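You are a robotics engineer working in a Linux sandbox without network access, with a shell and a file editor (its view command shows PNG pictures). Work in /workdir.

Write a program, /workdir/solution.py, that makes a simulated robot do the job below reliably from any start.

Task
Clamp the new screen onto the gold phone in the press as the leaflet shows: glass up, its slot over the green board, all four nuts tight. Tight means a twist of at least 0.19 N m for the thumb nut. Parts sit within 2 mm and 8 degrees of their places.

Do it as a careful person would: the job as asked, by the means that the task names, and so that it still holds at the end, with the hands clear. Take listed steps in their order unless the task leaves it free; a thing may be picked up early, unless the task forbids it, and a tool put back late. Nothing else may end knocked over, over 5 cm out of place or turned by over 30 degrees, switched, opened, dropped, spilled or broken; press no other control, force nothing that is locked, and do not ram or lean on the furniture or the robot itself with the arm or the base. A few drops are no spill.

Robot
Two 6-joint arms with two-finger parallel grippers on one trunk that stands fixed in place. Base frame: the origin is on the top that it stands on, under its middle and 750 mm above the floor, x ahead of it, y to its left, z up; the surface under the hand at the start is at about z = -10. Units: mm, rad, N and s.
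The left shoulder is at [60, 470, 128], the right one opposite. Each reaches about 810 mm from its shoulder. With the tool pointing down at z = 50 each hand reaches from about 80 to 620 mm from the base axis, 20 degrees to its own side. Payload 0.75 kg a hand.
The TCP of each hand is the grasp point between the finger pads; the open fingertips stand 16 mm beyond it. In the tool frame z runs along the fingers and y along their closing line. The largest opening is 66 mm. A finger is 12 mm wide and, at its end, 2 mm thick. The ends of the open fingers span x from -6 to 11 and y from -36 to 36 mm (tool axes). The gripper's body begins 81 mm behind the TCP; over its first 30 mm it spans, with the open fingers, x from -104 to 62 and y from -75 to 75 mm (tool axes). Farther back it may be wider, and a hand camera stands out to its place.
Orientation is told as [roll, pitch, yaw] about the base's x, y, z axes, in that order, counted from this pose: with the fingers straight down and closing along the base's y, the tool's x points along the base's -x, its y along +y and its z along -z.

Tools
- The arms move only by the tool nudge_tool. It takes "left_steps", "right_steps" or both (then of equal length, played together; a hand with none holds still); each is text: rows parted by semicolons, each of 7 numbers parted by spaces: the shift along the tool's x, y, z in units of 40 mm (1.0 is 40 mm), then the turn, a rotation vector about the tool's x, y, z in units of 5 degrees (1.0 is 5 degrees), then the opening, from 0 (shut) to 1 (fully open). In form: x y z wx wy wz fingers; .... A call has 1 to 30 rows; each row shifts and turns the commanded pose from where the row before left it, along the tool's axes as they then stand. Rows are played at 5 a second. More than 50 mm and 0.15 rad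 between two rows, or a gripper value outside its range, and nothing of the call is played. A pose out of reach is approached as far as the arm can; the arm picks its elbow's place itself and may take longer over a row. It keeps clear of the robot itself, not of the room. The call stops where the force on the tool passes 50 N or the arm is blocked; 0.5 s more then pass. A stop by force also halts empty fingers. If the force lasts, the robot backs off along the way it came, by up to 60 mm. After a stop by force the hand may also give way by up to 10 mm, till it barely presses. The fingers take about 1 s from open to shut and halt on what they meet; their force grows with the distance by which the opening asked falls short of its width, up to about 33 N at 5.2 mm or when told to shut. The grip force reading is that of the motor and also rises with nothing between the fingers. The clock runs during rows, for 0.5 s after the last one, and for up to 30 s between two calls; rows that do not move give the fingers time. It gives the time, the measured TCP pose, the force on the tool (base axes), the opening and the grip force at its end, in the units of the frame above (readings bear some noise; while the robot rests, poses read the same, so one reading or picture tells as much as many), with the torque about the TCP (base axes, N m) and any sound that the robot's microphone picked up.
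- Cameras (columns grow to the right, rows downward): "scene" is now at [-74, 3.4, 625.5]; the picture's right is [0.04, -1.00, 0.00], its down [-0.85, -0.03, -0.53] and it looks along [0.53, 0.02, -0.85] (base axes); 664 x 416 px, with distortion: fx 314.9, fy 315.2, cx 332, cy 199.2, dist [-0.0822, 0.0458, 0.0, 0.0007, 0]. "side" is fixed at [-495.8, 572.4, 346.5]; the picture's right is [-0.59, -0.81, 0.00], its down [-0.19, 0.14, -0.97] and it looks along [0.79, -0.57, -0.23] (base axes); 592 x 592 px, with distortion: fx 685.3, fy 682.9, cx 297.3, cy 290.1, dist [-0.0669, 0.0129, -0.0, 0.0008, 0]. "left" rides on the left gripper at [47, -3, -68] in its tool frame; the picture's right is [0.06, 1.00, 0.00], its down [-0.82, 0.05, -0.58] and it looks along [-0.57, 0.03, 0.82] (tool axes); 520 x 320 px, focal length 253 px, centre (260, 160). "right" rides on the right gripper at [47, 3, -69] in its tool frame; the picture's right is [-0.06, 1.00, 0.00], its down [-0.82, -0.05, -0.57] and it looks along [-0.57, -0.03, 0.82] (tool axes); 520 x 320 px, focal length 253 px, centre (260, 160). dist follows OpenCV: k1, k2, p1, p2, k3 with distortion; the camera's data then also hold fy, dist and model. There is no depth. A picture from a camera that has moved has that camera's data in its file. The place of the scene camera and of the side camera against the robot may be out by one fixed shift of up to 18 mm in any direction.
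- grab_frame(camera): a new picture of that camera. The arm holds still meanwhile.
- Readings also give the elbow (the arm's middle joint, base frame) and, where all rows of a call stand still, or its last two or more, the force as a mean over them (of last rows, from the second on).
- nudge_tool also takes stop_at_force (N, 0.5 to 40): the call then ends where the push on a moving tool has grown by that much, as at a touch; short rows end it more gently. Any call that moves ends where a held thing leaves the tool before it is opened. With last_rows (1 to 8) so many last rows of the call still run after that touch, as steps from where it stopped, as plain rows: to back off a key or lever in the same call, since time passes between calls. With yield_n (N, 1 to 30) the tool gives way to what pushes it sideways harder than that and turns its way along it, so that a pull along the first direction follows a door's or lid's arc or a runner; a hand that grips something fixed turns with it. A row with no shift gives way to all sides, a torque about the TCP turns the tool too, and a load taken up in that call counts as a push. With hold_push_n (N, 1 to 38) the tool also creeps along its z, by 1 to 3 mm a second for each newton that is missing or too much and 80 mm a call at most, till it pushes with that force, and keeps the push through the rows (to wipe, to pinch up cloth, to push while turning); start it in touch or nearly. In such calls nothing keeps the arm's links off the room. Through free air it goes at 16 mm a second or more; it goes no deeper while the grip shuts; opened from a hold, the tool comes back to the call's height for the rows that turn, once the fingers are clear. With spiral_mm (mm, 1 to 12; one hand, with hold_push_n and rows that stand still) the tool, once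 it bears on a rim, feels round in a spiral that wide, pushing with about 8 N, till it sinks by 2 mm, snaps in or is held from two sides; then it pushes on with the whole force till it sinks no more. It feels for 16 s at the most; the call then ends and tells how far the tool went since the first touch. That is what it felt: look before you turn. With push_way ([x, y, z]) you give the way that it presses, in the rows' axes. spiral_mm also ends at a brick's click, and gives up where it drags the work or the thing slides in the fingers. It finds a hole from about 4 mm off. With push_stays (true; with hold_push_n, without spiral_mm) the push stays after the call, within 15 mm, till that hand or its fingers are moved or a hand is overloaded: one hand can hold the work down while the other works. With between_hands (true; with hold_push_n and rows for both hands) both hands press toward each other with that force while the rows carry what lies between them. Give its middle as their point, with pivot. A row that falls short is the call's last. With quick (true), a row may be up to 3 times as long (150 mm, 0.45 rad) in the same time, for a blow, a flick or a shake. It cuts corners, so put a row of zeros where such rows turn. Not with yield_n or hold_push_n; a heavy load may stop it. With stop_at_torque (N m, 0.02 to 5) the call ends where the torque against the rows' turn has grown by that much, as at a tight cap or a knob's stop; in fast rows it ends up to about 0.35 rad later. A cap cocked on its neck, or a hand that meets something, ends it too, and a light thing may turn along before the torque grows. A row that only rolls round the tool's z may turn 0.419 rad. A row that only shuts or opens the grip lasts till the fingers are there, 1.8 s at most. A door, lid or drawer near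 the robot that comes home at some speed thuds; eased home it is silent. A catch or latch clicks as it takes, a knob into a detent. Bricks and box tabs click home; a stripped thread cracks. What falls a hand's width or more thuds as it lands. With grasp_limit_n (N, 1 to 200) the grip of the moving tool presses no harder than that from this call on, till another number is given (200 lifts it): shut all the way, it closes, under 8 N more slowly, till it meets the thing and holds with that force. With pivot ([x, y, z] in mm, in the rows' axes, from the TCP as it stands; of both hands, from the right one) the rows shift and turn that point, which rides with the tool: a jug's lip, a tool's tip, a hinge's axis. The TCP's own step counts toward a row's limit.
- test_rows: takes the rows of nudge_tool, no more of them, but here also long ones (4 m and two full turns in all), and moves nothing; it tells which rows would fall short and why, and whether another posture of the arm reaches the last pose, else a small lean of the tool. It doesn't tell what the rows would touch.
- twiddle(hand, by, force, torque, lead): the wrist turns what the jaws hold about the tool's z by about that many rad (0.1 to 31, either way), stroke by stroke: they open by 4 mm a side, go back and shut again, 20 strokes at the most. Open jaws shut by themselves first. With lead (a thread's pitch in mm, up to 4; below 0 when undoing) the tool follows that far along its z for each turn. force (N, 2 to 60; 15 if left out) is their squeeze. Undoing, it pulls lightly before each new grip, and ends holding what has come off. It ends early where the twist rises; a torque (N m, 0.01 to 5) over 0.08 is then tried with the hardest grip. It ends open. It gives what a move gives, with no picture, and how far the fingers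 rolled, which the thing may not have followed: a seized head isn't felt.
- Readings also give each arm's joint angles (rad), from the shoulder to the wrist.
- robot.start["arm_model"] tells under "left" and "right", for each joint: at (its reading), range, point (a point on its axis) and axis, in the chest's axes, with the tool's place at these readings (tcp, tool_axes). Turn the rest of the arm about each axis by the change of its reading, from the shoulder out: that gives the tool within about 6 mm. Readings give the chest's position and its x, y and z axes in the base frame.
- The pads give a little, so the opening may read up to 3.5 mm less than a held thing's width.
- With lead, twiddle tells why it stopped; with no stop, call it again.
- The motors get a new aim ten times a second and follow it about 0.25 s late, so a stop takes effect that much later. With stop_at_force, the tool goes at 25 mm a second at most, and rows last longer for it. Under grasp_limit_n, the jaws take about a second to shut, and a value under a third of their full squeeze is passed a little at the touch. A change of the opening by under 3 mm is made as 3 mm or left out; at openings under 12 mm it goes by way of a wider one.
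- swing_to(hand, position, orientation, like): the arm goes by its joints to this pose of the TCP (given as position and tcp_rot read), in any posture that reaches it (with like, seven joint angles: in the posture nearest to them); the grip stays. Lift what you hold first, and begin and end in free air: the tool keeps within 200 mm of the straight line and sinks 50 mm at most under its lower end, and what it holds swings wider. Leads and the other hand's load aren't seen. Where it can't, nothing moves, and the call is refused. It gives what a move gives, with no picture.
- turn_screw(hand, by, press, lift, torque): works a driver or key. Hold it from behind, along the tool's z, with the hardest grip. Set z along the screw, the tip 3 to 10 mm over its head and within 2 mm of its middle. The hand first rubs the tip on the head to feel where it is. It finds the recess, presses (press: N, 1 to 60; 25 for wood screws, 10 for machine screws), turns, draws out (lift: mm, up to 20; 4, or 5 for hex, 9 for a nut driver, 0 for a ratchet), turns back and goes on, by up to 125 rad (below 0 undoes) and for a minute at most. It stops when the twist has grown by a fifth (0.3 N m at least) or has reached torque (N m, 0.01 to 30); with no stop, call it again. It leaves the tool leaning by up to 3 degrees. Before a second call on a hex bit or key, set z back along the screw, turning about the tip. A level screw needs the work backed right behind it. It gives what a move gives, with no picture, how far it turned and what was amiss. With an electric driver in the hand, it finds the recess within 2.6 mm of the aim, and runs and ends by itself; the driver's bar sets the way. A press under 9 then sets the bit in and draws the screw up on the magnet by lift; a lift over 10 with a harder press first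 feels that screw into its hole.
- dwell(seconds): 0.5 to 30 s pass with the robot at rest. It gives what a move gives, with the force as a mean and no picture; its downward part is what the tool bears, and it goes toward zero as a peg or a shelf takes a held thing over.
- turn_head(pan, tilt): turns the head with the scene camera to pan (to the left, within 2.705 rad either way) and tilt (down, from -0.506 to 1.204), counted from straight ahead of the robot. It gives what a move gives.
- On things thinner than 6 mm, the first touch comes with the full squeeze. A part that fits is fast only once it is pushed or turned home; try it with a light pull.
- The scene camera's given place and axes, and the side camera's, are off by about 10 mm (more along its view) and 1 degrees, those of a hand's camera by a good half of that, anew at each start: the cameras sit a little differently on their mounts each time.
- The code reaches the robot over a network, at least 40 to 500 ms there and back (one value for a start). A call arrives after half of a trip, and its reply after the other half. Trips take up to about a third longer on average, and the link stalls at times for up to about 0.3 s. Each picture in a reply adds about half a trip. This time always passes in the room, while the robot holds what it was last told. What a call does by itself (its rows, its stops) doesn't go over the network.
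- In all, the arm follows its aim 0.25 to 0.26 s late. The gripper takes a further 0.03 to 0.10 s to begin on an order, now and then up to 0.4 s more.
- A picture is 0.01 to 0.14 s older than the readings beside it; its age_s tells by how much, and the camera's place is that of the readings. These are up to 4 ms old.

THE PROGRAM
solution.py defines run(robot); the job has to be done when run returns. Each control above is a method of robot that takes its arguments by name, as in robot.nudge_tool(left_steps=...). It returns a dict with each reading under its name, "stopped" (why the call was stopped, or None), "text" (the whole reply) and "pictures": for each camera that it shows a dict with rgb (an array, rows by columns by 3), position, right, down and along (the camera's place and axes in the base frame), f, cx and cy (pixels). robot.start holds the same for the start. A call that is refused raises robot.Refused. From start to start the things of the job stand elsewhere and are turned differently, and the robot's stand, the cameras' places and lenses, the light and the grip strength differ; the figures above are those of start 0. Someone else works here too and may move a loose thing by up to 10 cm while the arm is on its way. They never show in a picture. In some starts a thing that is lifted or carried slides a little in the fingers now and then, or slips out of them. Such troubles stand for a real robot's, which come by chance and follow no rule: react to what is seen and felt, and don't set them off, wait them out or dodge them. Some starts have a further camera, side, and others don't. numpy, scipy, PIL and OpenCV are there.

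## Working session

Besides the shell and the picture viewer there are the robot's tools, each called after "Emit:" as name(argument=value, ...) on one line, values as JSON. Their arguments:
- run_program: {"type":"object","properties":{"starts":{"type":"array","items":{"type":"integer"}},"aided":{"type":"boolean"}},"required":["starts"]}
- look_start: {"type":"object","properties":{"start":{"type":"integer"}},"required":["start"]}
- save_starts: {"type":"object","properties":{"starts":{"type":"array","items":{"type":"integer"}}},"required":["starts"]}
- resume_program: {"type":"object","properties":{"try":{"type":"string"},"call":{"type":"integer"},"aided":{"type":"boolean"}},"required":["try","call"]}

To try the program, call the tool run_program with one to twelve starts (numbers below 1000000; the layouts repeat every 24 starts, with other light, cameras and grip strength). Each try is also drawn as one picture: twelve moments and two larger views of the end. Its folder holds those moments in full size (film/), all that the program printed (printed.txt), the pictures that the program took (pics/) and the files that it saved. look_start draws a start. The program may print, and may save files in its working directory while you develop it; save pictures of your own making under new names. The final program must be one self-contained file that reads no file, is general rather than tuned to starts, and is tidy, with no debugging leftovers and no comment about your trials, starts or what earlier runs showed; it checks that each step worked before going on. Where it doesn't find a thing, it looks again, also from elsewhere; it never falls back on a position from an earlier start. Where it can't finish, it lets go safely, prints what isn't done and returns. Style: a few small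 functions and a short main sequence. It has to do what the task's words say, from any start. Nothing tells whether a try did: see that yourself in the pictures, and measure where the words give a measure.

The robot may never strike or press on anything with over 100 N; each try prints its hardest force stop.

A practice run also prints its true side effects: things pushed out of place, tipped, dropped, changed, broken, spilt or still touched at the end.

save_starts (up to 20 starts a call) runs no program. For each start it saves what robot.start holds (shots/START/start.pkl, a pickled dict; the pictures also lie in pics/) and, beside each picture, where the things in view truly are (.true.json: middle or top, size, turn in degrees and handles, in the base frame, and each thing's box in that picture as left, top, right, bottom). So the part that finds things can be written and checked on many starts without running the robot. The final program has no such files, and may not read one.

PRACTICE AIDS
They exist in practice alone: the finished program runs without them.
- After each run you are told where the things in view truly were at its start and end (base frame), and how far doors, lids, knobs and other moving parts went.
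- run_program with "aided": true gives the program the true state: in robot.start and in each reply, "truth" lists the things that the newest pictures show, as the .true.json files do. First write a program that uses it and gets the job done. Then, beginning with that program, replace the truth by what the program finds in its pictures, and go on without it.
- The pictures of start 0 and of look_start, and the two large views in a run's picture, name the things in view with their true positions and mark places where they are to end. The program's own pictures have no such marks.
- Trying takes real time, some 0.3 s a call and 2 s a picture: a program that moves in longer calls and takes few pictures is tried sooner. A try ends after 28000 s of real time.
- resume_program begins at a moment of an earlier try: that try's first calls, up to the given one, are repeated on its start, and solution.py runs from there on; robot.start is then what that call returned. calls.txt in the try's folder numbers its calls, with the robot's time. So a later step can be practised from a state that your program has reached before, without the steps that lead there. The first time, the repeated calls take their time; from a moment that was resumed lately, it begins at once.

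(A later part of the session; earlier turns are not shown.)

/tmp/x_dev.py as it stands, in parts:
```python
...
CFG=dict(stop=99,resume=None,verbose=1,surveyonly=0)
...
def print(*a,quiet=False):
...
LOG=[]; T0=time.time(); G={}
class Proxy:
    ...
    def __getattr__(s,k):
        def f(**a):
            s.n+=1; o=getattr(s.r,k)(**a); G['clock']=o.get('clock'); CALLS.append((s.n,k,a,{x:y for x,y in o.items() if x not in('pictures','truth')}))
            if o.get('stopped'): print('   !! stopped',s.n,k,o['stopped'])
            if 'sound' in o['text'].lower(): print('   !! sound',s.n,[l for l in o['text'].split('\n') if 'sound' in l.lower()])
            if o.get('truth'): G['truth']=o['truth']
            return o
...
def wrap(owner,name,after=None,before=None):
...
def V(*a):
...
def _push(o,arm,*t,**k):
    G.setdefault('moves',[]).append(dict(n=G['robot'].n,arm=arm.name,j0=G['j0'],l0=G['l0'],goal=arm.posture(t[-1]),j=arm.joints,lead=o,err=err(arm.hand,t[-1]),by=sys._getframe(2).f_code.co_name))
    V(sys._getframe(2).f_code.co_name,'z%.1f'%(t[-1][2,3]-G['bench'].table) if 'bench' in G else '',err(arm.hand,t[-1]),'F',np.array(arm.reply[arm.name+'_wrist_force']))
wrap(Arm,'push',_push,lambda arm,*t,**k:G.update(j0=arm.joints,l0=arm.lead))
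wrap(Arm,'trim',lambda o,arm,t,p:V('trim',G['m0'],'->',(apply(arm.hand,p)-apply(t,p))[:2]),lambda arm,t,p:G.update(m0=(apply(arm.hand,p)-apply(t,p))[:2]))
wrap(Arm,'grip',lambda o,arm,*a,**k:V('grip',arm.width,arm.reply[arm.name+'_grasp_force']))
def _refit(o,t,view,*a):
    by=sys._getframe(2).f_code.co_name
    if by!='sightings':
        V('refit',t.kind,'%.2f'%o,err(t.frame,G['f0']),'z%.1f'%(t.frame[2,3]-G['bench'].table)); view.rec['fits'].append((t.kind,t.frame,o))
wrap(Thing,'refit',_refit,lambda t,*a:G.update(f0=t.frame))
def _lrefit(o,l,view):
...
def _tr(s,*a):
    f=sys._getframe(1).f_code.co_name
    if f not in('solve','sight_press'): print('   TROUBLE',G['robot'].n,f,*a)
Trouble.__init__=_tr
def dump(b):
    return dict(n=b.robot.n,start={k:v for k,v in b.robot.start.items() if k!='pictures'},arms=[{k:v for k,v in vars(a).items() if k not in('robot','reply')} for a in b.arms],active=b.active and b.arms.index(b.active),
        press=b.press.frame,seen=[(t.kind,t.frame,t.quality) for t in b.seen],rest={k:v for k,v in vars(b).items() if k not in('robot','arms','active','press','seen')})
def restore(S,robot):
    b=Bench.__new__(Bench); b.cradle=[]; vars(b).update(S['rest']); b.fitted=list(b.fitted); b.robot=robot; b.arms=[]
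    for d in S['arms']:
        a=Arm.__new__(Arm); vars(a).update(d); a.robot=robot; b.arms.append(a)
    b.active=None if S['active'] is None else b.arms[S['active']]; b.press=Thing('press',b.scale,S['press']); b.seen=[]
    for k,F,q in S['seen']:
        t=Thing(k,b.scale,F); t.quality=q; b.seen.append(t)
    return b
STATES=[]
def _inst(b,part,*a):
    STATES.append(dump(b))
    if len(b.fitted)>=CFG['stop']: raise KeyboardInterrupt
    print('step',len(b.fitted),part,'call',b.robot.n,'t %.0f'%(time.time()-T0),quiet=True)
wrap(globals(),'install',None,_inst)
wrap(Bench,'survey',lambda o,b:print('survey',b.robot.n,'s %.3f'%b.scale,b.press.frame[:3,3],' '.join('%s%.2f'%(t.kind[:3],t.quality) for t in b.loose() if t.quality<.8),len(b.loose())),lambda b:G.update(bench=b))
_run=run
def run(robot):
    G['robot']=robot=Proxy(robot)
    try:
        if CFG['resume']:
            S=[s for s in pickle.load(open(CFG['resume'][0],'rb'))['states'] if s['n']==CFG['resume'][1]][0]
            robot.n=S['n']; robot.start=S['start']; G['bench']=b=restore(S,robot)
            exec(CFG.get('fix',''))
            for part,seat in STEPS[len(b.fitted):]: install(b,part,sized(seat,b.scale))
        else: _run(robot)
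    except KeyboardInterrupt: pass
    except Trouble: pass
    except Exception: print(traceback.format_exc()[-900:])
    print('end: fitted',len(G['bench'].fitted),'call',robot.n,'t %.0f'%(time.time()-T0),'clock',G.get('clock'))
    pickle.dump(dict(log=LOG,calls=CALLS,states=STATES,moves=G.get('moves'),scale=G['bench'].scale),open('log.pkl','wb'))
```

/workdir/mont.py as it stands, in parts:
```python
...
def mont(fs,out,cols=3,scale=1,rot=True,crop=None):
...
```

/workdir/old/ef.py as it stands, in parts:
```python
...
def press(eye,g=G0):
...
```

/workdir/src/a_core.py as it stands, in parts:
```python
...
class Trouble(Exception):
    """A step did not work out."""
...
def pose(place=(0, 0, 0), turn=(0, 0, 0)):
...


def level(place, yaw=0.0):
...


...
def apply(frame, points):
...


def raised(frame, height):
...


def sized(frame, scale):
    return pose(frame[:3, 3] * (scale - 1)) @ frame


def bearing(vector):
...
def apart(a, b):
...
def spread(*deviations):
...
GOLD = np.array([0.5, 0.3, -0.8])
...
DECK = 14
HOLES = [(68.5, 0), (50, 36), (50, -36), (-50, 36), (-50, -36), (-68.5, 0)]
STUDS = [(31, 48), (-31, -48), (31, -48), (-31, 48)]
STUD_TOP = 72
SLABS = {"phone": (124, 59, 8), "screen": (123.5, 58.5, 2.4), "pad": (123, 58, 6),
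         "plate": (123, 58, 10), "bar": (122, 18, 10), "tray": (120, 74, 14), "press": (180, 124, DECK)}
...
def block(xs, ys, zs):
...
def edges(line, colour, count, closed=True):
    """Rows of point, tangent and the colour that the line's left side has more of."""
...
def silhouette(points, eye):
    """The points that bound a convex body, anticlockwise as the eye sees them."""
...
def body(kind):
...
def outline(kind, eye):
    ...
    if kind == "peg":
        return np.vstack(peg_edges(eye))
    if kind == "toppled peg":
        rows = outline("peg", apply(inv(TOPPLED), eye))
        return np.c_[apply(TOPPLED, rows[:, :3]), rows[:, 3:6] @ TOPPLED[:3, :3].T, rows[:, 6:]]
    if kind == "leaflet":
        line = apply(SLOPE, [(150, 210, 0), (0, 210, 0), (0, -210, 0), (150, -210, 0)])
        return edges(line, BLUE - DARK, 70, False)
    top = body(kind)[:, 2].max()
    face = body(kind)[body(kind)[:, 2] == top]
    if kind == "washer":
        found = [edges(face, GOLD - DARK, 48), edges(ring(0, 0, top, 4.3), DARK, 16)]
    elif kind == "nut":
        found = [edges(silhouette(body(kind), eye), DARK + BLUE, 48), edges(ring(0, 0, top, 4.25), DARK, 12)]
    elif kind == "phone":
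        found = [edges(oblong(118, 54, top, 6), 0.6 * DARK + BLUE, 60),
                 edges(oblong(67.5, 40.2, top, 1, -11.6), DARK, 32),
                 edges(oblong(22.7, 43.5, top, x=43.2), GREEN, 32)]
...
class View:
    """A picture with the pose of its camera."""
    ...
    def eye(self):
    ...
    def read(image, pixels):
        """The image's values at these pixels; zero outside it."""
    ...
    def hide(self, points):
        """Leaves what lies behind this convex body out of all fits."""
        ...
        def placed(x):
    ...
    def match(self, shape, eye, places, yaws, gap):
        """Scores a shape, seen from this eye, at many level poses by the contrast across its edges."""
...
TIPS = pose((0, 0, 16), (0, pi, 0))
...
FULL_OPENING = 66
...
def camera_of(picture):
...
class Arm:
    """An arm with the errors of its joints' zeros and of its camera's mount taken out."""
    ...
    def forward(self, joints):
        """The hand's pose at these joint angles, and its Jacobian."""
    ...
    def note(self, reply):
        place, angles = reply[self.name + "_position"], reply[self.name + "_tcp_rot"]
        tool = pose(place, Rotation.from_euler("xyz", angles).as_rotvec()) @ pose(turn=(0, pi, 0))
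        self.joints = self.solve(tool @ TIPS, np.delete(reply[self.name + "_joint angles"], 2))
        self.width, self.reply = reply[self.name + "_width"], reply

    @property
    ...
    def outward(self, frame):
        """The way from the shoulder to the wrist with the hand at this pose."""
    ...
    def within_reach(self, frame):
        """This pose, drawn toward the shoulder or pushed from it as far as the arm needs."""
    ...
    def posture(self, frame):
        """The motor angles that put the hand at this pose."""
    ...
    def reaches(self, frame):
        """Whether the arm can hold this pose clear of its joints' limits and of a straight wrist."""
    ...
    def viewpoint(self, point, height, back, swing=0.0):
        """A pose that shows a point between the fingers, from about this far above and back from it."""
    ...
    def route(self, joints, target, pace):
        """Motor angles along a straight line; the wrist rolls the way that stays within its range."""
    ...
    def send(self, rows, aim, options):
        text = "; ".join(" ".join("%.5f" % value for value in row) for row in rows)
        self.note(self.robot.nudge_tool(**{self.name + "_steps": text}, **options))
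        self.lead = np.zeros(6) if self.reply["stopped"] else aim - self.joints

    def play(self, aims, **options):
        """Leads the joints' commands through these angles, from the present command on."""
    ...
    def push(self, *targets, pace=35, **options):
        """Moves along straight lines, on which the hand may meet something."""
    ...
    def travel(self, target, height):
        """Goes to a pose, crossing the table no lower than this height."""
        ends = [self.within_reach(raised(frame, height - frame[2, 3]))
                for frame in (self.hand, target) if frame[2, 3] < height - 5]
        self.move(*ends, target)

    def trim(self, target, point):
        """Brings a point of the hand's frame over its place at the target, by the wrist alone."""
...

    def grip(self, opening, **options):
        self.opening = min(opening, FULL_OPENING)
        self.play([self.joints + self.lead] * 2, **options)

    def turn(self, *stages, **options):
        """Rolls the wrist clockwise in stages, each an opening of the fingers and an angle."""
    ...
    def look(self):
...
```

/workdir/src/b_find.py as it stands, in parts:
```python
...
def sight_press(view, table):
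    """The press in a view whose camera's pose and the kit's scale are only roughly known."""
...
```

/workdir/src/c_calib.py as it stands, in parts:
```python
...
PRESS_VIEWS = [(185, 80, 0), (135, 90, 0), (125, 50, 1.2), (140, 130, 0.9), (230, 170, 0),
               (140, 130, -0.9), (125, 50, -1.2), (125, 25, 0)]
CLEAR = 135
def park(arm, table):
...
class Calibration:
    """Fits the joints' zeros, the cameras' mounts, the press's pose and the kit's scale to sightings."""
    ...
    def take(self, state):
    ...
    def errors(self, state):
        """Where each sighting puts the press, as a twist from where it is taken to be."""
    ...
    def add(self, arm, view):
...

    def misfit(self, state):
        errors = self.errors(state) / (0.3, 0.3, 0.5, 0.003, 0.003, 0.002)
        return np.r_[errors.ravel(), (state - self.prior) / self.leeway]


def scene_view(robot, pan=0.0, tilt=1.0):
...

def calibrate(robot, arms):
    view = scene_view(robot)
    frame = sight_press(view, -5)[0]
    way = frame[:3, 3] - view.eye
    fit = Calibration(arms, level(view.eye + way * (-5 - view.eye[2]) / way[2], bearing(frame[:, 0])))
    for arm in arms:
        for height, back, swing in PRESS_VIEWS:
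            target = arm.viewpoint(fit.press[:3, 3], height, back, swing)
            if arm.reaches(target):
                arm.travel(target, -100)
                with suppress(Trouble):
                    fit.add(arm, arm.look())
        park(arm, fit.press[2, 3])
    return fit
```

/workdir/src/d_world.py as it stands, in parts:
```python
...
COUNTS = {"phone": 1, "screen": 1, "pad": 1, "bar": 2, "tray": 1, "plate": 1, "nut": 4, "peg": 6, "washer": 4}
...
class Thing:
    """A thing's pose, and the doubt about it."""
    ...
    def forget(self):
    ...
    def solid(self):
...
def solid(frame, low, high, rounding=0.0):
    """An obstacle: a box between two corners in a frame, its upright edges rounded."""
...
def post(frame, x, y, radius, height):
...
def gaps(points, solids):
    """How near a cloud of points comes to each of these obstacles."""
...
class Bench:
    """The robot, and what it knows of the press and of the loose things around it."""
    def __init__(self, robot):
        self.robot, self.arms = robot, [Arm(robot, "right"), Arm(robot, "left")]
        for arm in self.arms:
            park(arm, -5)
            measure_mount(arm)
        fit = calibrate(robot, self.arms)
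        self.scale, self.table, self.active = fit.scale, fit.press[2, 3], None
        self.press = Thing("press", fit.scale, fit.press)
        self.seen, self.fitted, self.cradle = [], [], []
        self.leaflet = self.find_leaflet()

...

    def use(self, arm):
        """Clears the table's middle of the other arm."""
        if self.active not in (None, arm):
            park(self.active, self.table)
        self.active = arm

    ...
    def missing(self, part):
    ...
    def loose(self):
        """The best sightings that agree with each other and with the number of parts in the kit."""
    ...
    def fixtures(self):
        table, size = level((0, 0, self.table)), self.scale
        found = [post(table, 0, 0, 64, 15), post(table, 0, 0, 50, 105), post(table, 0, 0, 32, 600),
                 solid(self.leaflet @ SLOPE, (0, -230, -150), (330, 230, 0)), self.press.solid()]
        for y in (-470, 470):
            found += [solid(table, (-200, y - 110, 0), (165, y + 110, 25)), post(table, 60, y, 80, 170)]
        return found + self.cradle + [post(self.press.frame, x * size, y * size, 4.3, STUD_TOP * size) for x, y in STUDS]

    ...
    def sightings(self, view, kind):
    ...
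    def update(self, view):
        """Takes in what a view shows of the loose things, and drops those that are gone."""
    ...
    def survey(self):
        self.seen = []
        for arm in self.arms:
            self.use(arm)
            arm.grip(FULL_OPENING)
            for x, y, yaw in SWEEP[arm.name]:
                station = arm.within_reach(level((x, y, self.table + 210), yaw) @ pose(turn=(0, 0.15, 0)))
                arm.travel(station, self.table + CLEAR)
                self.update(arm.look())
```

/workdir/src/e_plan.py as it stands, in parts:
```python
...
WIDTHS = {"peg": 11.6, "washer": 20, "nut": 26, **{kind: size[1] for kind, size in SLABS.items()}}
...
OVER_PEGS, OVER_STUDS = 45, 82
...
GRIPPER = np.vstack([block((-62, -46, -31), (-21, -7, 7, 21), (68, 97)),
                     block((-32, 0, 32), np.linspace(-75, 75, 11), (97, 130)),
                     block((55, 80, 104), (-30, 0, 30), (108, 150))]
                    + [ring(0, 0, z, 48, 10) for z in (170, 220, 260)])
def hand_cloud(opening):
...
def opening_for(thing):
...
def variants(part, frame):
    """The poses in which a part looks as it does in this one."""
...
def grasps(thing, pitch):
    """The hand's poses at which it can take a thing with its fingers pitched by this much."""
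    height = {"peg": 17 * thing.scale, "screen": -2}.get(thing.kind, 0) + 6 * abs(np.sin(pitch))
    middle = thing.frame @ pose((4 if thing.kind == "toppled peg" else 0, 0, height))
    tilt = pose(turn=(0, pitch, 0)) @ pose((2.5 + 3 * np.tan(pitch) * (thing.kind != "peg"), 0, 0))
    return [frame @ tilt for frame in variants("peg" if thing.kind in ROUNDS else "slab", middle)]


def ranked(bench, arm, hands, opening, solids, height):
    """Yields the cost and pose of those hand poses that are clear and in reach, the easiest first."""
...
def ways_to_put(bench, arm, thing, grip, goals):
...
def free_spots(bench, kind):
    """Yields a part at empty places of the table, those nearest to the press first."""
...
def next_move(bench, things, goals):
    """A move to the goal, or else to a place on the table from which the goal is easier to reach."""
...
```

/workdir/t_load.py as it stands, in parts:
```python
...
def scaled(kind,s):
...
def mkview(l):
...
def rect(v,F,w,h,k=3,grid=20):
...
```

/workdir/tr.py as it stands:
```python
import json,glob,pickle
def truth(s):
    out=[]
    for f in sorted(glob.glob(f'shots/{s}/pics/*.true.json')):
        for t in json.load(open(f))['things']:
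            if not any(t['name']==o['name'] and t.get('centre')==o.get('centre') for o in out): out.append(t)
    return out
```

```bash
cd /workdir && python - <<'E'
p='src/a_core.py'; s=open(p).read()
s=s.replace('''    top = body(kind)[:, 2].max()
''','''    if kind == "shaded washer":
        return edges(silhouette(body("washer"), eye), GOLD, 48)
    top = body(kind)[:, 2].max()
''')
s=s.replace('''        self.width, self.reply = reply[self.name + "_width"], reply
''','''        self.width, self.stopped = reply[self.name + "_width"], reply.get("stopped")
        self.support, self.torque = reply[self.name + "_wrist_force"][2], reply[self.name + "_wrist_torque"][2]
''')
s=s.replace('self.reply["stopped"]','self.stopped')
open(p,'w').write(s)

p='src/c_calib.py'; s=open(p).read()
s=s[:s.index('def calibrate(')]+'''def calibrate(robot, arms):
    """Sights the press with both hands' cameras, again if the sightings do not agree."""
    for pan in (0, -0.3, 0.3):
        with suppress(Trouble):
            view = scene_view(robot, pan)
            frame = sight_press(view, -5)[0]
            way = frame[:3, 3] - view.eye
            fit = Calibration(arms, level(view.eye + way * (-5 - view.eye[2]) / way[2], bearing(frame[:, 0])))
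            if min(fit.circle(arm) for arm in arms) >= 4 and abs(fit.errors(fit.state)[:, :3]).max() < 2:
                return fit
            fit.take(fit.prior)
    raise Trouble("the press was not found")
'''
s=s.replace('''    def misfit(self, state):''','''    def circle(self, arm):
        """Looks at the press from all the sides that an arm reaches; gives the number of sightings."""
        for height, back, swing in PRESS_VIEWS:
            target = arm.viewpoint(self.press[:3, 3], height, back, swing)
            if arm.reaches(target):
                arm.move(target)
                with suppress(Trouble):
                    self.add(arm, arm.look())
        park(arm, self.press[2, 3])
        return sum(sighting[0] is arm for sighting in self.sightings)

    def misfit(self, state):''')
open(p,'w').write(s)

p='src/d_world.py'; s=open(p).read()
s=s.replace('''        self.scale, self.table, self.active = fit.scale, fit.press[2, 3], None
        self.press = Thing("press", fit.scale, fit.press)
''','''        self.scale, self.table, self.press = fit.scale, fit.press[2, 3], Thing("press", fit.scale, fit.press)
        self.active = self.holder = self.load = None
''')
s=s.replace('''    def use(self, arm):''','''    def see_press(self, view):
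        """Takes the press's pose from a view, if it shows it near where it was."""
        for thing in self.placed():
            view.hide(thing.points())
        return self.press.refit(view, 5)

    def find_press(self):
        """Looks for the press from above, in case it has been moved."""
        old = self.press.frame
        arm = min(self.arms, key=lambda arm: norm(arm.outward(old)))
        shifts = block(range(-130, 131, 5), range(-130, 131, 5), np.linspace(-0.8, 0.8, 27))
        self.use(arm)
        for swing in (0, 0.8, -0.8):
            arm.travel(arm.viewpoint(old[:3, 3], 210, 70, swing), self.table + CLEAR)
            view = arm.look()
            self.press.frame = view.match(self.press.shape, apply(inv(old), view.eye), old[:3, 3] + shifts * (1, 1, 0),
                                          bearing(old[:, 0]) + shifts[:, 2], 4)[0][0]
            self.press.forget()
            if self.see_press(view) > 0.7:
                return
        self.press.frame = old
        raise Trouble("the press was not found again")

    def use(self, arm):''')
s=s.replace('''        return found + self.cradle + [post(self.press.frame, x * size, y * size, 4.3, STUD_TOP * size) for x, y in STUDS]''',
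'''        found += [post(self.press.frame, x * size, y * size, 4.3, STUD_TOP * size) for x, y in STUDS]
        return found + self.cradle''')
open(p,'w').write(s)

p='src/e_plan.py'; s=open(p).read()
s=s.replace('''{"peg": 17 * thing.scale, "screen": -2}''','''{"peg": 17 * thing.scale, "screen": -1.5, "plate": 2, "bar": 3.5}''')
open(p,'w').write(s)
E
cat > src/f_act.py <<'E'


# ---------------------------------------------------------------- handling parts

CARRY = 100
SQUEEZE = {"screen": 12, "pad": 8, "phone": 20}
STACK = {"phone": 2, "screen": 10, "pad": 12.4, "plate": 18.4}


def above(bench, arm, frame):
    """The nearest pose over this one at which the hand and its load clear the low things."""
    cloud = GRIPPER if bench.load is None else np.vstack([GRIPPER, bench.load.points()])
    lowest = min(frame[2, 3], apply(frame, cloud)[:, 2].min())
    return arm.within_reach(raised(frame, max(0, bench.table + CARRY - lowest)))


def carry(bench, arm, target):
    """Takes the hand to a place above a pose, over the low things and round the tall ones."""
    bench.use(arm)
    cloud = np.vstack([hand_cloud(arm.width)] + ([bench.load.points()] if bench.load else []))
    ends = [above(bench, arm, frame) for frame in (arm.hand, target)]
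    round_about = [arm.within_reach(level((260, end[1, 3], end[2, 3]), bearing(end[:, 0]))) for end in ends]

    def room(way):
        path, solids = [arm.posture(way[0])], bench.fixtures()
        with suppress(Trouble):
            for frame in way[1:]:
                path += arm.route(path[-1], frame, 35)
            return min(gaps(apply(arm.forward(joints + arm.offsets)[0], cloud), solids).min() for joints in path)
        return -np.inf

    arm.move(*max([ends, [ends[0], *round_about, ends[1]]], key=lambda way: min(room(way), 12) - len(way)))


def aim(arm, target, point, tolerance):
    """Brings a point of the hand's frame over its place at the target."""
    for _ in range(4):
        miss = norm((apply(target, point) - apply(arm.hand, point))[:2])
        if miss < tolerance:
            break
        if miss > 4:
            arm.move(at_height(target, arm.hand[2, 3]))
        else:
            arm.trim(target, point)


class Load:
    """A part in a hand."""

    def __init__(self, arm, thing, grip):
        self.arm, self.thing, self.part, self.grip = arm, thing, thing.part, grip

    def points(self):
        return apply(self.grip, body(self.part) * self.thing.scale)

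    def held(self):
        return abs(self.arm.width + 1.5 - WIDTHS[self.part] * self.thing.scale) < 4

    def refit(self, view):
        """Follows the part where it has slid in the fingers; the rubber pad is narrower in their grip."""
        if not self.held():
            raise Trouble("the %s is not in the hand" % self.part)
        hand, kind = self.arm.hand, "shaded washer" if self.part == "washer" else self.part
        doubt = spread(2, 0.3, {"pad": 0.1, "washer": 0.3}.get(self.part, 1), 0.005, 0.02, 0.005)
        for slop in (4, 12):
            fits = [view.fit(scaled(kind, self.thing.scale * np.array([1, width, 1])), hand @ self.grip,
                             doubt * (slop / 4) ** 2, slop, hand)
                    for width in ((0.97, 0.985, 0.955, 1) if kind == "pad" else (1,))]
            frame, share, _ = max(fits, key=lambda fit: fit[1])
            if share > 0.6:
                self.grip = inv(hand) @ frame
                break
        view.hide(apply(hand, self.points()))
        return share


def pick(bench, move):
    arm, thing = move.arm, move.thing

    def target():
        return min(grasps(thing, move.pitch), key=lambda hand: norm((hand - move.pick)[:3, :3]))

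    arm.opening = FULL_OPENING
    carry(bench, arm, move.pick @ pose((-35 * (thing.part in SLABS), 0, 0)))
    bench.update(arm.look())
    if thing not in bench.loose() or apart(target(), move.pick) > 10:
        raise Trouble("the %s is not where it was" % thing.part)
    arm.opening = opening_for(thing)
    top = thing.points()[:, 2].max() + 6
    arm.move(above(bench, arm, target()), at_height(target(), max(bench.table + OVER_PEGS, top + 25)))
    arm.move(at_height(target(), top))
    if not thing.refit(arm.look(), 4):
        raise Trouble("the %s is not where it was" % thing.part)
    aim(arm, target(), (0, 0, 0), 0.8 if thing.part in STACK else 1.5)
    arm.push(at_height(arm.hand, target()[2, 3] - 1))
    thing.refit(arm.look(), 3)
    aim(arm, target(), (0, 0, 0), 1.5)
    grip = inv(target()) @ thing.frame @ thing.posture
    grip[[0, 2], 3] = (inv(arm.hand) @ thing.frame @ thing.posture)[[0, 2], 3]
    arm.grip(0, grasp_limit_n=SQUEEZE.get(thing.part, 200))
    bench.take(thing)
    bench.load = Load(arm, thing, grip)
    arm.move(raised(arm.hand, 25))
    bench.load.refit(arm.look())


def sight(bench):
    """Looks at the part in the hand and at the press behind it."""
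    view = bench.load.arm.look()
    bench.load.refit(view)
    return bench.see_press(view)


def lower(arm, depth):
    """Lowers the hand in stages to a height; tells whether nothing held it back."""
    start = arm.hand
    for height in np.linspace(start[2, 3], depth - 1, int(abs(start[2, 3] - depth) // 12) + 2)[1:]:
        arm.push(at_height(start, height))
        if arm.hand[2, 3] > height + 3 and not arm.stopped:
            arm.push(at_height(start, height - 3))
        if arm.hand[2, 3] > height + 4.5 or arm.stopped:
            return False
    return True


def release(bench):
    load, bench.load = bench.load, None
    load.arm.ease()
    load.arm.grip(opening_for(load.thing))
    load.arm.move(at_height(load.arm.hand, bench.table + OVER_STUDS))
    load.arm.grip(FULL_OPENING)


def confirm(bench, part, seat):
    """Makes sure that a part lies on its seat, with further looks from above if need be."""
    arm = bench.active
    for swing in (None, 0, 0.9, -0.9):
        thing = Thing(part, bench.scale, bench.press.frame @ seat)
        if swing is not None:
            arm.travel(arm.viewpoint(thing.frame[:3, 3], 125, 40, swing), bench.table + CARRY + 15)
        view = arm.look()
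        if thing.refit(view, 5):
            bench.see_press(view)
            if norm((thing.frame - bench.press.frame @ seat)[:3, 3]) < 4:
                return
    raise Trouble("the %s does not lie on its seat" % part)


def fit_in(bench, seats):
    """Puts the part in the hand onto one of these seats, which are given in the press's frame."""
    load, arm, part = bench.load, bench.load.arm, bench.load.part
    planned = next(ways_to_put(bench, arm, load.thing, load.grip, bench.press.frame @ seats), None)
    if planned is None:
        raise Trouble("the %s lies too far off in the hand" % part)
    seat = min(seats, key=lambda seat: norm(bench.press.frame @ seat @ inv(load.grip) - planned[1]))

    def target():
        return bench.press.frame @ seat @ inv(load.grip)

    entry = (DECK if part == "peg" else DECK + 27 if part in STACK else STUD_TOP) * bench.scale - seat[2, 3] + 3
    carry(bench, arm, target())
    bench.press.forget()
    if not sight(bench) and part not in STACK:
        raise Trouble("the press is not where it was")
    arm.move(raised(target(), max(entry + 15, bench.table + OVER_STUDS - 5 - target()[2, 3])))
    for _ in range(3):
        arm.move(raised(target(), entry))
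        if not sight(bench):
            raise Trouble("the press is not where it was")
        aim(arm, target(), load.grip[:3, 3], 0.7 if part == "peg" else 1)
        if lower(arm, target()[2, 3] + max(0, load.grip[2, 3])):
            release(bench)
            confirm(bench, part, seat)
            bench.fitted.append((part, seat))
            return
        arm.move(raised(arm.hand, 12))
    raise Trouble("the %s does not go in" % part)


def set_down(bench, goals):
    """Puts the part in the hand on the table at one of these poses, if it can."""
    load, arm = bench.load, bench.load.arm
    for _, target in ways_to_put(bench, arm, load.thing, load.grip, goals):
        carry(bench, arm, target)
        arm.move(raised(target, 15))
        lower(arm, target[2, 3] - 2)
        release(bench)
        bench.update(arm.look())
        return True
    return False
E
cat > src/g_nuts.py <<'E'


# ---------------------------------------------------------------- turning the nuts

STROKE = 5.38
TIGHT = 0.32


def sweep(nut):
    """The space that a hand needs to turn this nut."""
    tiers = [(50, 0, 50), (88, 50, 85), (128, 85, 165), (80, 165, 300)]
    return [solid(nut.frame, (-reach, -reach, low), (reach, reach, high), reach) for reach, low, high in tiers]


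def hold_down(bench, arm, nuts):
    """Keeps the light press from turning, by a push on a corner that is clear of the next nuts."""
    if bench.holder is arm and gaps(apply(arm.hand, hand_cloud(0)), sweep(nuts[0])).min() > -8:
        return
    let_up(bench)
    corners = apply(bench.press.frame, block((-77, 77), (-46, 46), DECK + 10) * bench.scale)
    hands = [pose(corner, (tilt * np.cos(way), tilt * np.sin(way), 0)) @ level((0, 0, 0), yaw) for corner, tilt, way, yaw
             in product(corners, (0.4, 0.65, 0.85), np.arange(12) * pi / 6, np.arange(8) * pi / 4)]
    solids = bench.solids() + [thing.solid() for thing in bench.placed() if thing.kind != "peg"]
    hand = next((hand for count in range(min(len(nuts), 3), 0, -1)
                 for cost, hand in ranked(bench, arm, hands, 0, sum(map(sweep, nuts[:count]), solids), CARRY)
                 if cost < 7 or count == 1), None)
    if hand is None:
        raise Trouble("there is no room to hold the press")
    arm.opening = 0
    carry(bench, arm, hand)
    arm.move(raised(hand, 25))
    bench.holder, bench.active = arm, None
    arm.push(raised(hand, -10))
    arm.play([arm.joints + arm.lead] * 8, hold_push_n=12, push_stays=True,
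             push_way=(-(arm.hand @ inv(TIPS))[2, :3]).tolist())
    if arm.support < 7 or abs(arm.hand[2, 3] - bench.table - DECK) > 7:
        raise Trouble("the hand does not bear on the press")


def let_up(bench):
    arm, bench.holder = bench.holder, None
    if arm:
        bench.use(arm)
        arm.move(raised(arm.hand, 70))


def reach_round(bench, arm, nut):
    """Lowers the open hand round a nut, with the wrist's axis along its stud."""
    def target():
        return raised(level(nut.frame[:3, 3], bearing(arm.outward(nut.frame))), 1)

    arm.opening = opening_for(nut)
    carry(bench, arm, target())
    arm.move(raised(target(), 19))
    nut.forget()
    if not nut.refit(arm.look(), 8):
        raise Trouble("a nut is not on its stud")
    aim(arm, target(), (0, 0, 0), 1.5)
    arm.push(at_height(arm.hand, target()[2, 3]))
    arm.ease()


def wind_back(arm, nut):
    return opening_for(nut) + 2, arm.side * arm.joints[5] - STROKE / 2


def run_down(arm, nut):
    """Spins a nut down to its washer with a light grip."""
    for _ in range(6):
        arm.turn(wind_back(arm, nut), (0, min(5 * nut.scale, STROKE)), grasp_limit_n=8)
        if arm.stopped or not Load(arm, nut, None).held():
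            raise Trouble("the fingers lost a nut")
        nut.frame = raised(nut.frame, -nut.scale)
        if arm.torque > 0.25:
            break


def tighten(arm, nut):
    """Turns a nut in ever shorter steps till it twice takes the full twist beyond the wrist's friction."""
    twists = [0]
    for _ in range(8):
        arm.turn(wind_back(arm, nut))
        backward = arm.torque
        arm.turn((arm.opening, 0.1))
        friction = (arm.torque - backward) / 2
        while arm.side * arm.joints[5] > 0.6 - STROKE / 2:
            arm.turn((0, np.clip(3 * (TIGHT - twists[-1]), 0.15, 0.2 if arm.opening else 0.8)), grasp_limit_n=200)
            if arm.stopped or not Load(arm, nut, None).held():
                raise Trouble("the fingers lost a nut")
            twists.append(arm.torque - friction)
            if np.mean(twists[-2:]) > TIGHT:
                return
    raise Trouble("a nut does not get tight")


def turn_nuts(bench):
    """Brings all nuts down before any is tightened, so that the bars stay level, and then goes over them again."""
    nuts = sorted((thing for thing in bench.placed() if thing.kind == "nut"), key=lambda nut: nut.frame[1, 3])
    near, far = sorted(bench.arms, key=lambda arm: norm(arm.outward(bench.press.frame)))
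    turners = {nut: far if norm(near.outward(nut.frame)) > max(norm(far.outward(nut.frame)), 565) else near
               for nut in nuts}
    for work in (run_down, tighten, tighten):
        for index, nut in enumerate(nuts):
            arm = turners[nut]

            def attempt():
                hold_down(bench, far if arm is near else near, [later for later in nuts[index:] if turners[later] is arm])
                reach_round(bench, arm, nut)
                work(arm, nut)
                arm.grip(opening_for(nut))
                arm.move(above(bench, arm, arm.hand))

            persist(bench, attempt)
        nuts = nuts[::-1][work is tighten:]
    let_up(bench)
E
cat > src/h_job.py <<'E'


# ---------------------------------------------------------------- the job

SEATS = {"peg": [level((x, y, DECK - 9)) for x, y in HOLES],
         **{part: [level((0, 0, DECK + height))] for part, height in STACK.items()},
         "bar": [level((x, 0, DECK + 28.6), pi / 2) for x in (31, -31)],
         "washer": [level((x, y, DECK + 38.8)) for x, y in STUDS],
         "nut": [level((x, y, DECK + 52)) for x, y in STUDS]}


def free_seats(bench, part):
    """The poses on the press that are open to a part; the screen's slot goes over the phone's board."""
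    if part == "screen":
        return np.array([raised(dict(bench.fitted)["phone"], 8 * bench.scale)])
    seats = [sized(seat, bench.scale) for seat in SEATS[part]]
    return np.array([variant for seat in seats for variant in variants(part, seat)
                     if all(kind != part or apart(seat, taken) > 1 for kind, taken in bench.fitted)])


def install(bench, part):
    """Takes one part to the press, by way of a free place on the table if no single grasp will do."""
    seats = free_seats(bench, part)
    for _ in range(3):
        things = [thing for thing in bench.loose() if thing.part == part]
        if not things:
            raise Trouble("no loose %s is in view" % part)
        goals = bench.press.frame @ seats
        move = next_move(bench, things, goals)
        pick(bench, move)
        if move.goals is goals:
            return fit_in(bench, seats)
        if not set_down(bench, move.goals):
            break
    raise Trouble("the %s cannot be brought to the press" % part)


def let_go(bench):
    """Lays down what a hand holds, and takes both hands clear of the work."""
    if bench.load and bench.load.arm.width > 3:
        any(set_down(bench, variants(spot.part, spot.frame)) for spot in free_spots(bench, bench.load.part))
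    bench.load = None
    if bench.active:
        bench.active.grip(bench.active.width + 12)
        bench.active.move(above(bench, bench.active, bench.active.hand))
    let_up(bench)


def persist(bench, step):
    """Does a step; after a mishap it looks over the bench anew and tries again."""
    for _ in range(4):
        try:
            return step()
        except Trouble as trouble:
            print("Looking again: %s." % trouble)
            let_go(bench)
            bench.find_press()
            bench.survey()
    return step()


def run(robot):
    bench = None
    try:
        bench = Bench(robot)
        bench.survey()
        for part in SEATS:
            while bench.missing(part):
                persist(bench, lambda: install(bench, part))
        turn_nuts(bench)
        print("The screen is clamped and all four nuts are tight.")
    except (Trouble, robot.Refused) as trouble:
        left = [part for part in SEATS if bench is None or bench.missing(part)]
        print("Not done, since %s. Parts left to fit: %s. The nuts are not all tight." % (trouble, ", ".join(left) or "none"))
    if bench:
        with suppress(Trouble, robot.Refused):
            let_go(bench)
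            bench.use(None)
E
python - <<'E'
p='/workdir/src/a_core.py'; s=open(p).read()
s=s.replace('''def sized(frame''','''def at_height(frame, height):
    return raised(frame, height - frame[2, 3])


def sized(frame''')
s=s.replace("ends = [self.within_reach(raised(frame, height - frame[2, 3]))\n                for frame in (self.hand, target) if frame[2, 3] < height - 5]","ends = [self.within_reach(at_height(frame, height)) for frame in (self.hand, target) if frame[2, 3] < height - 5]")
s=s.replace('''    def grip(self, opening''','''    def ease(self):
        """Takes the push out of the joints' commands."""
        self.play([self.joints])

    def grip(self, opening''')
open(p,'w').write(s)
p='/workdir/src/d_world.py'; s=open(p).read()
s=s.replace('''        self.seen = []
        for arm in self.arms:
            self.use(arm)''','''        self.seen = []
        for arm in self.arms if self.missing("nut") else []:
            self.use(arm)''')
s=s.replace('''        self.use(arm)
        for swing in (0, 0.8''','''        self.use(arm)
        arm.opening = FULL_OPENING
        for swing in (0, 0.8''')
open(p,'w').write(s)
p='/workdir/x_dev.py'; s=open(p).read()
s=s.replace("np.array(arm.reply[arm.name+'_wrist_force'])","np.array(G['reply'][arm.name+'_wrist_force'])").replace("arm.reply[arm.name+'_grasp_force']","G['reply'][arm.name+'_grasp_force']")
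s=s.replace("G['clock']=o.get('clock');","G.update(clock=o['clock'],reply=o) if o.get('clock') else 0;")
s=s.replace("def _inst(b,part,*a):","def _inst(b,part='nuts',*a):").replace("wrap(globals(),'install',None,_inst)","""wrap(globals(),'install',None,_inst); wrap(globals(),'turn_nuts',None,_inst)
def _conf(o,b,part,seat):
    e=inv(b.press.frame@level(seat[:3,3]))@G['last'].frame; G.setdefault('conf',[]).append('%s%.1f'%(part[:2],norm(e[:2,3]))); V('CONFIRM',part,e[:3,3])
wrap(globals(),'confirm',_conf)
wrap(Arm,'turn',lambda o,arm,*a,**k:V('turn','%.2f'%a[-1][1],'roll %.2f'%arm.joints[5],'T',arm.torque,'w',arm.width,'z%.1f'%(arm.hand[2,3]-G['bench'].table),arm.hand[:2,3]))
wrap(globals(),'hold_down',lambda o,b,arm,n:V('HOLD',arm.name,arm.hand[:3,3],arm.hand[:3,2],arm.support,'t %.0f'%(time.time()-T0),G['clock']))""")
s=s.replace("    if by!='sightings':\n","    if by!='sightings':\n        if t.kind!='press': G['last']=t\n")
s=s.replace("'active','press','seen')})","'active','press','seen','load','holder')})").replace("b.cradle=[];","b.cradle=[]; b.load=b.holder=None;")
s=s[:s.index("        if CFG['resume']:")]+'''        if CFG['resume']:
            S=[s for s in pickle.load(open(CFG['resume'][0],'rb'))['states'] if s['n']==CFG['resume'][1]][0]
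            robot.n=S['n']; robot.start=S['start']; G['bench']=b=restore(S,robot)
            exec(CFG.get('fix',''))
            b.survey=lambda:delattr(b,'survey'); globals()['Bench']=lambda r:b
        _run(robot)
    except Halt: pass
    except Exception: print(traceback.format_exc()[-900:])
    print('end: fitted',len(G['bench'].fitted) if 'bench' in G else None,'call',robot.n,'t %.0f cpu %.0f'%(time.time()-T0,time.process_time()),' '.join(G.get('conf',[])))
    pickle.dump(dict(log=LOG,calls=CALLS,states=STATES,moves=G.get('moves'),scale=G['bench'].scale if 'bench' in G else 1),open('log.pkl','wb'))
'''
s=s.replace("raise KeyboardInterrupt","raise Halt").replace("STATES=[]","STATES=[]\nclass Halt(Exception): pass")
s=s.replace("print('   TROUBLE',G['robot'].n,f,*a)","print('   TROUBLE',G['robot'].n,f)")
open(p,'w').write(s)
E
cat > t26.py <<'E'
# offline planner check on all layouts from the truth
from t_load import *
from tr import truth
import sys
def bench(st):
    T=truth(st); p=[t for t in T if t['name']=='press base'][0]; s=p['size'][0]/180
    b=Bench.__new__(Bench); b.scale=s; b.table=p['foot_top_z'][0]; b.press=Thing('press',s,level((*p['centre'][:2],b.table),np.radians(p['yaw']))); b.seen=[];b.fitted=[];b.active=b.load=b.holder=None;b.cradle=[]
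    class R:
        start=pickle.load(open(f'shots/{st}/start.pkl','rb'))
        def turn_head(s,**k): pass
        def grab_frame(s,camera): return s.start
    b.robot=R(); b.arms=[Arm(b.robot,'right'),Arm(b.robot,'left')]; b.leaflet=level((560,0,b.table))
    for t in T:
        k=[k for k in COUNTS if k in t['name'].split()]
        if k and 'centre' in t:
            x=Thing('toppled peg' if k[0]=='peg' and t.get('tilt',0)>45 else k[0],s,level((*t['centre'][:2],t['foot_top_z'][0]),np.radians(t['yaw']+90*(k[0]=='bar')))); x.quality=1; b.seen.append(x)
    return b
if __name__=='__main__':
  for st in map(int,sys.argv[1:]) if sys.argv[1:] else range(24):
    b=bench(st); print(st,end=': '); t0=time.time()
    for part in SEATS:
        while b.missing(part):
            seats=free_seats(b,part); things=[t for t in b.loose() if t.part==part]; seat=seats[0]
            if things:
                goals=b.press.frame@seats
                try:
                    m=next_move(b,things,goals); grip=inv(m.pick)@m.thing.frame@m.thing.posture
                    if m.cost>(8 if part in STACK else 4) or m.goals is not goals: print(m.thing.kind,m.arm.name[0],m.pitch,'%.0f'%m.cost,'' if m.goals is goals else 'RELAY',end='| ')
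                    if m.goals is goals:
                        h=next(ways_to_put(b,m.arm,m.thing,grip,goals))[1]; seat=min(seats,key=lambda s:norm(b.press.frame@s@inv(grip)-h))
                    b.take(m.thing); b.active=m.arm
                except Trouble as e: print('FAIL',part,things[0].frame[:2,3],np.degrees(bearing(things[0].frame[:,0])).round(),end='| '); b.take(things[0])
            b.fitted.append((part,seat))
    print('%.0fs'%(time.time()-t0))
E
python t26.py
```

```text
0: toppled peg l 0.6 9 | phone r 0 8 | 5s
1: FAIL pad [ 177. -592.] 63.0| 18s
2: peg l 0.45 5 | phone r 0 10 | pad r 0.6 6 RELAY| 7s
3: phone l 0 8 | pad r -0.72 12 RELAY| 5s
4: FAIL pad [ 210. -558.] -91.0| 19s
5: phone r 0 9 | 7s
6: phone r 0 10 | 6s
7: peg l -0.3 4 | 5s
8: phone r 0 10 | 6s
9: 7s
10: phone r 0 9 | 6s
11: peg l 0.6 6 | 5s
12: 5s
13: 4s
14: peg l 0.6 5 | FAIL peg [250.  13.] 133.0| phone r 0 9 | 16s
15: 5s
16: peg r 0.6 7 | phone r 0 9 | 5s
17: 4s
18: phone r 0 9 | 5s
19: phone r -0.3 14 | bar r 0.72 6 | 17s
20: phone r 0 10 | 5s
21: 5s
22: 5s
23: 4s
```

```bash
cd /workdir && cat > t27.py <<'E'
from t_load import *
from tr import truth
ims=[]
for st in (1,2,3,4,19,14):
    S=pickle.load(open(f'shots/{st}/start.pkl','rb')); p=S['pictures']['scene']
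    ims.append(cv2.resize(np.uint8(p['rgb'])[...,::-1],None,fx=1.15,fy=1.15))
    print(st,[(t['name'],t['centre'],t['yaw']) for t in truth(st) if 'centre' in t and norm(np.array(t['centre'][:2])-(60,-470))<230])
mont(ims,'v/a.png',2,rot=False)
E
python t27.py
```

```text
1 [('blue rubber pad', [177.0, -592.0, 3.0], 63.0)]
2 [('blue rubber pad', [203.0, -380.0, 2.0], -55.0)]
3 [('blue rubber pad', [161.0, -328.0, -2.0], -170.0)]
4 [('new screen', [126.0, -258.0, 3.0], -3.0), ('blue rubber pad', [210.0, -558.0, -6.0], -91.0)]
19 [('red clamp bar', [87.0, -331.0, -4.0], 69.0)]
14 [('blue rubber pad', [238.0, -487.0, 2.0], 100.0)]
```

View /workdir/v/a.png

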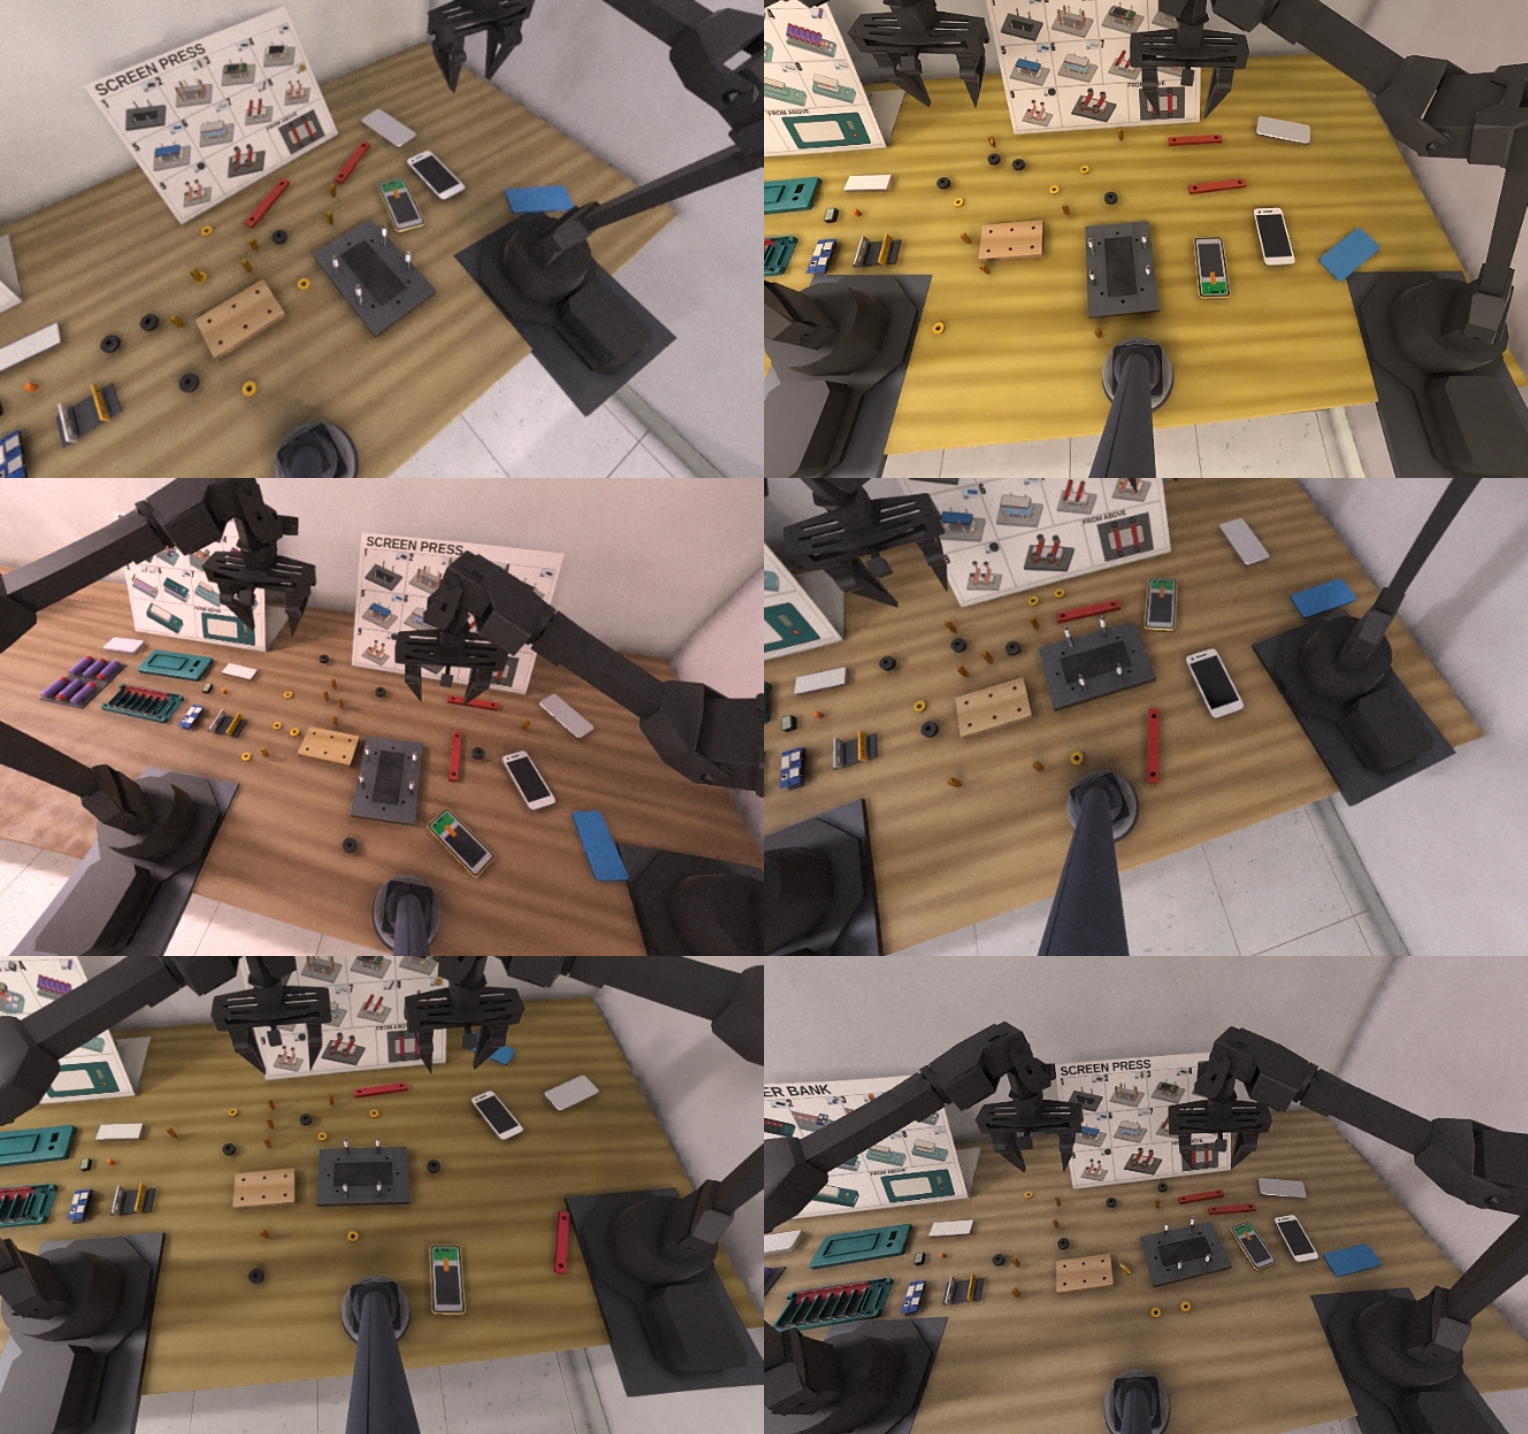

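```bash
cd /workdir && cat > t27.py <<'E'
from t_load import *
from tr import truth
from t26 import bench
ims=[]
for st in (1,2,4,19):
    b=bench(st); p=b.robot.start['pictures']['scene']; v=View(p,camera_of(p))
    F=v.fit(b.press.shape,b.press.frame,spread(10,10,14,.015,.015,.015),25,v.camera)[0]; v.camera=b.press.frame@inv(F)@v.camera
    print(st,b.table,b.arms[0].pivots[:2])
    ims.append(rect(v,level((60,-470,0)),200,200,1,20))
for st in (2,17):
    D=pickle.load(open(f'runs/011_start{st}/log.pkl','rb'))
    for i in (4,11):
        v=mkview(D['log'][i]); ims.append(rect(v,level((60,-470 if i<9 else 470,0)),200,200,1,20))
ims=[np.uint8((i/255)**.6*255) for i in ims]
mont(ims,'v/a.png',4,rot=False)
E
python t27.py
```

```text
1 0.0 [[  60.  -470.1   79.9]
 [  60.  -470.1  127.9]]
2 -1.0 [[  60.  -470.1   79.9]
 [  60.  -470.1  127.9]]
4 -9.0 [[  59.9 -469.9   80.2]
 [  59.9 -469.9  128.2]]
19 -9.0 [[  59.9 -470.1   80. ]
 [  59.9 -470.1  128. ]]
```

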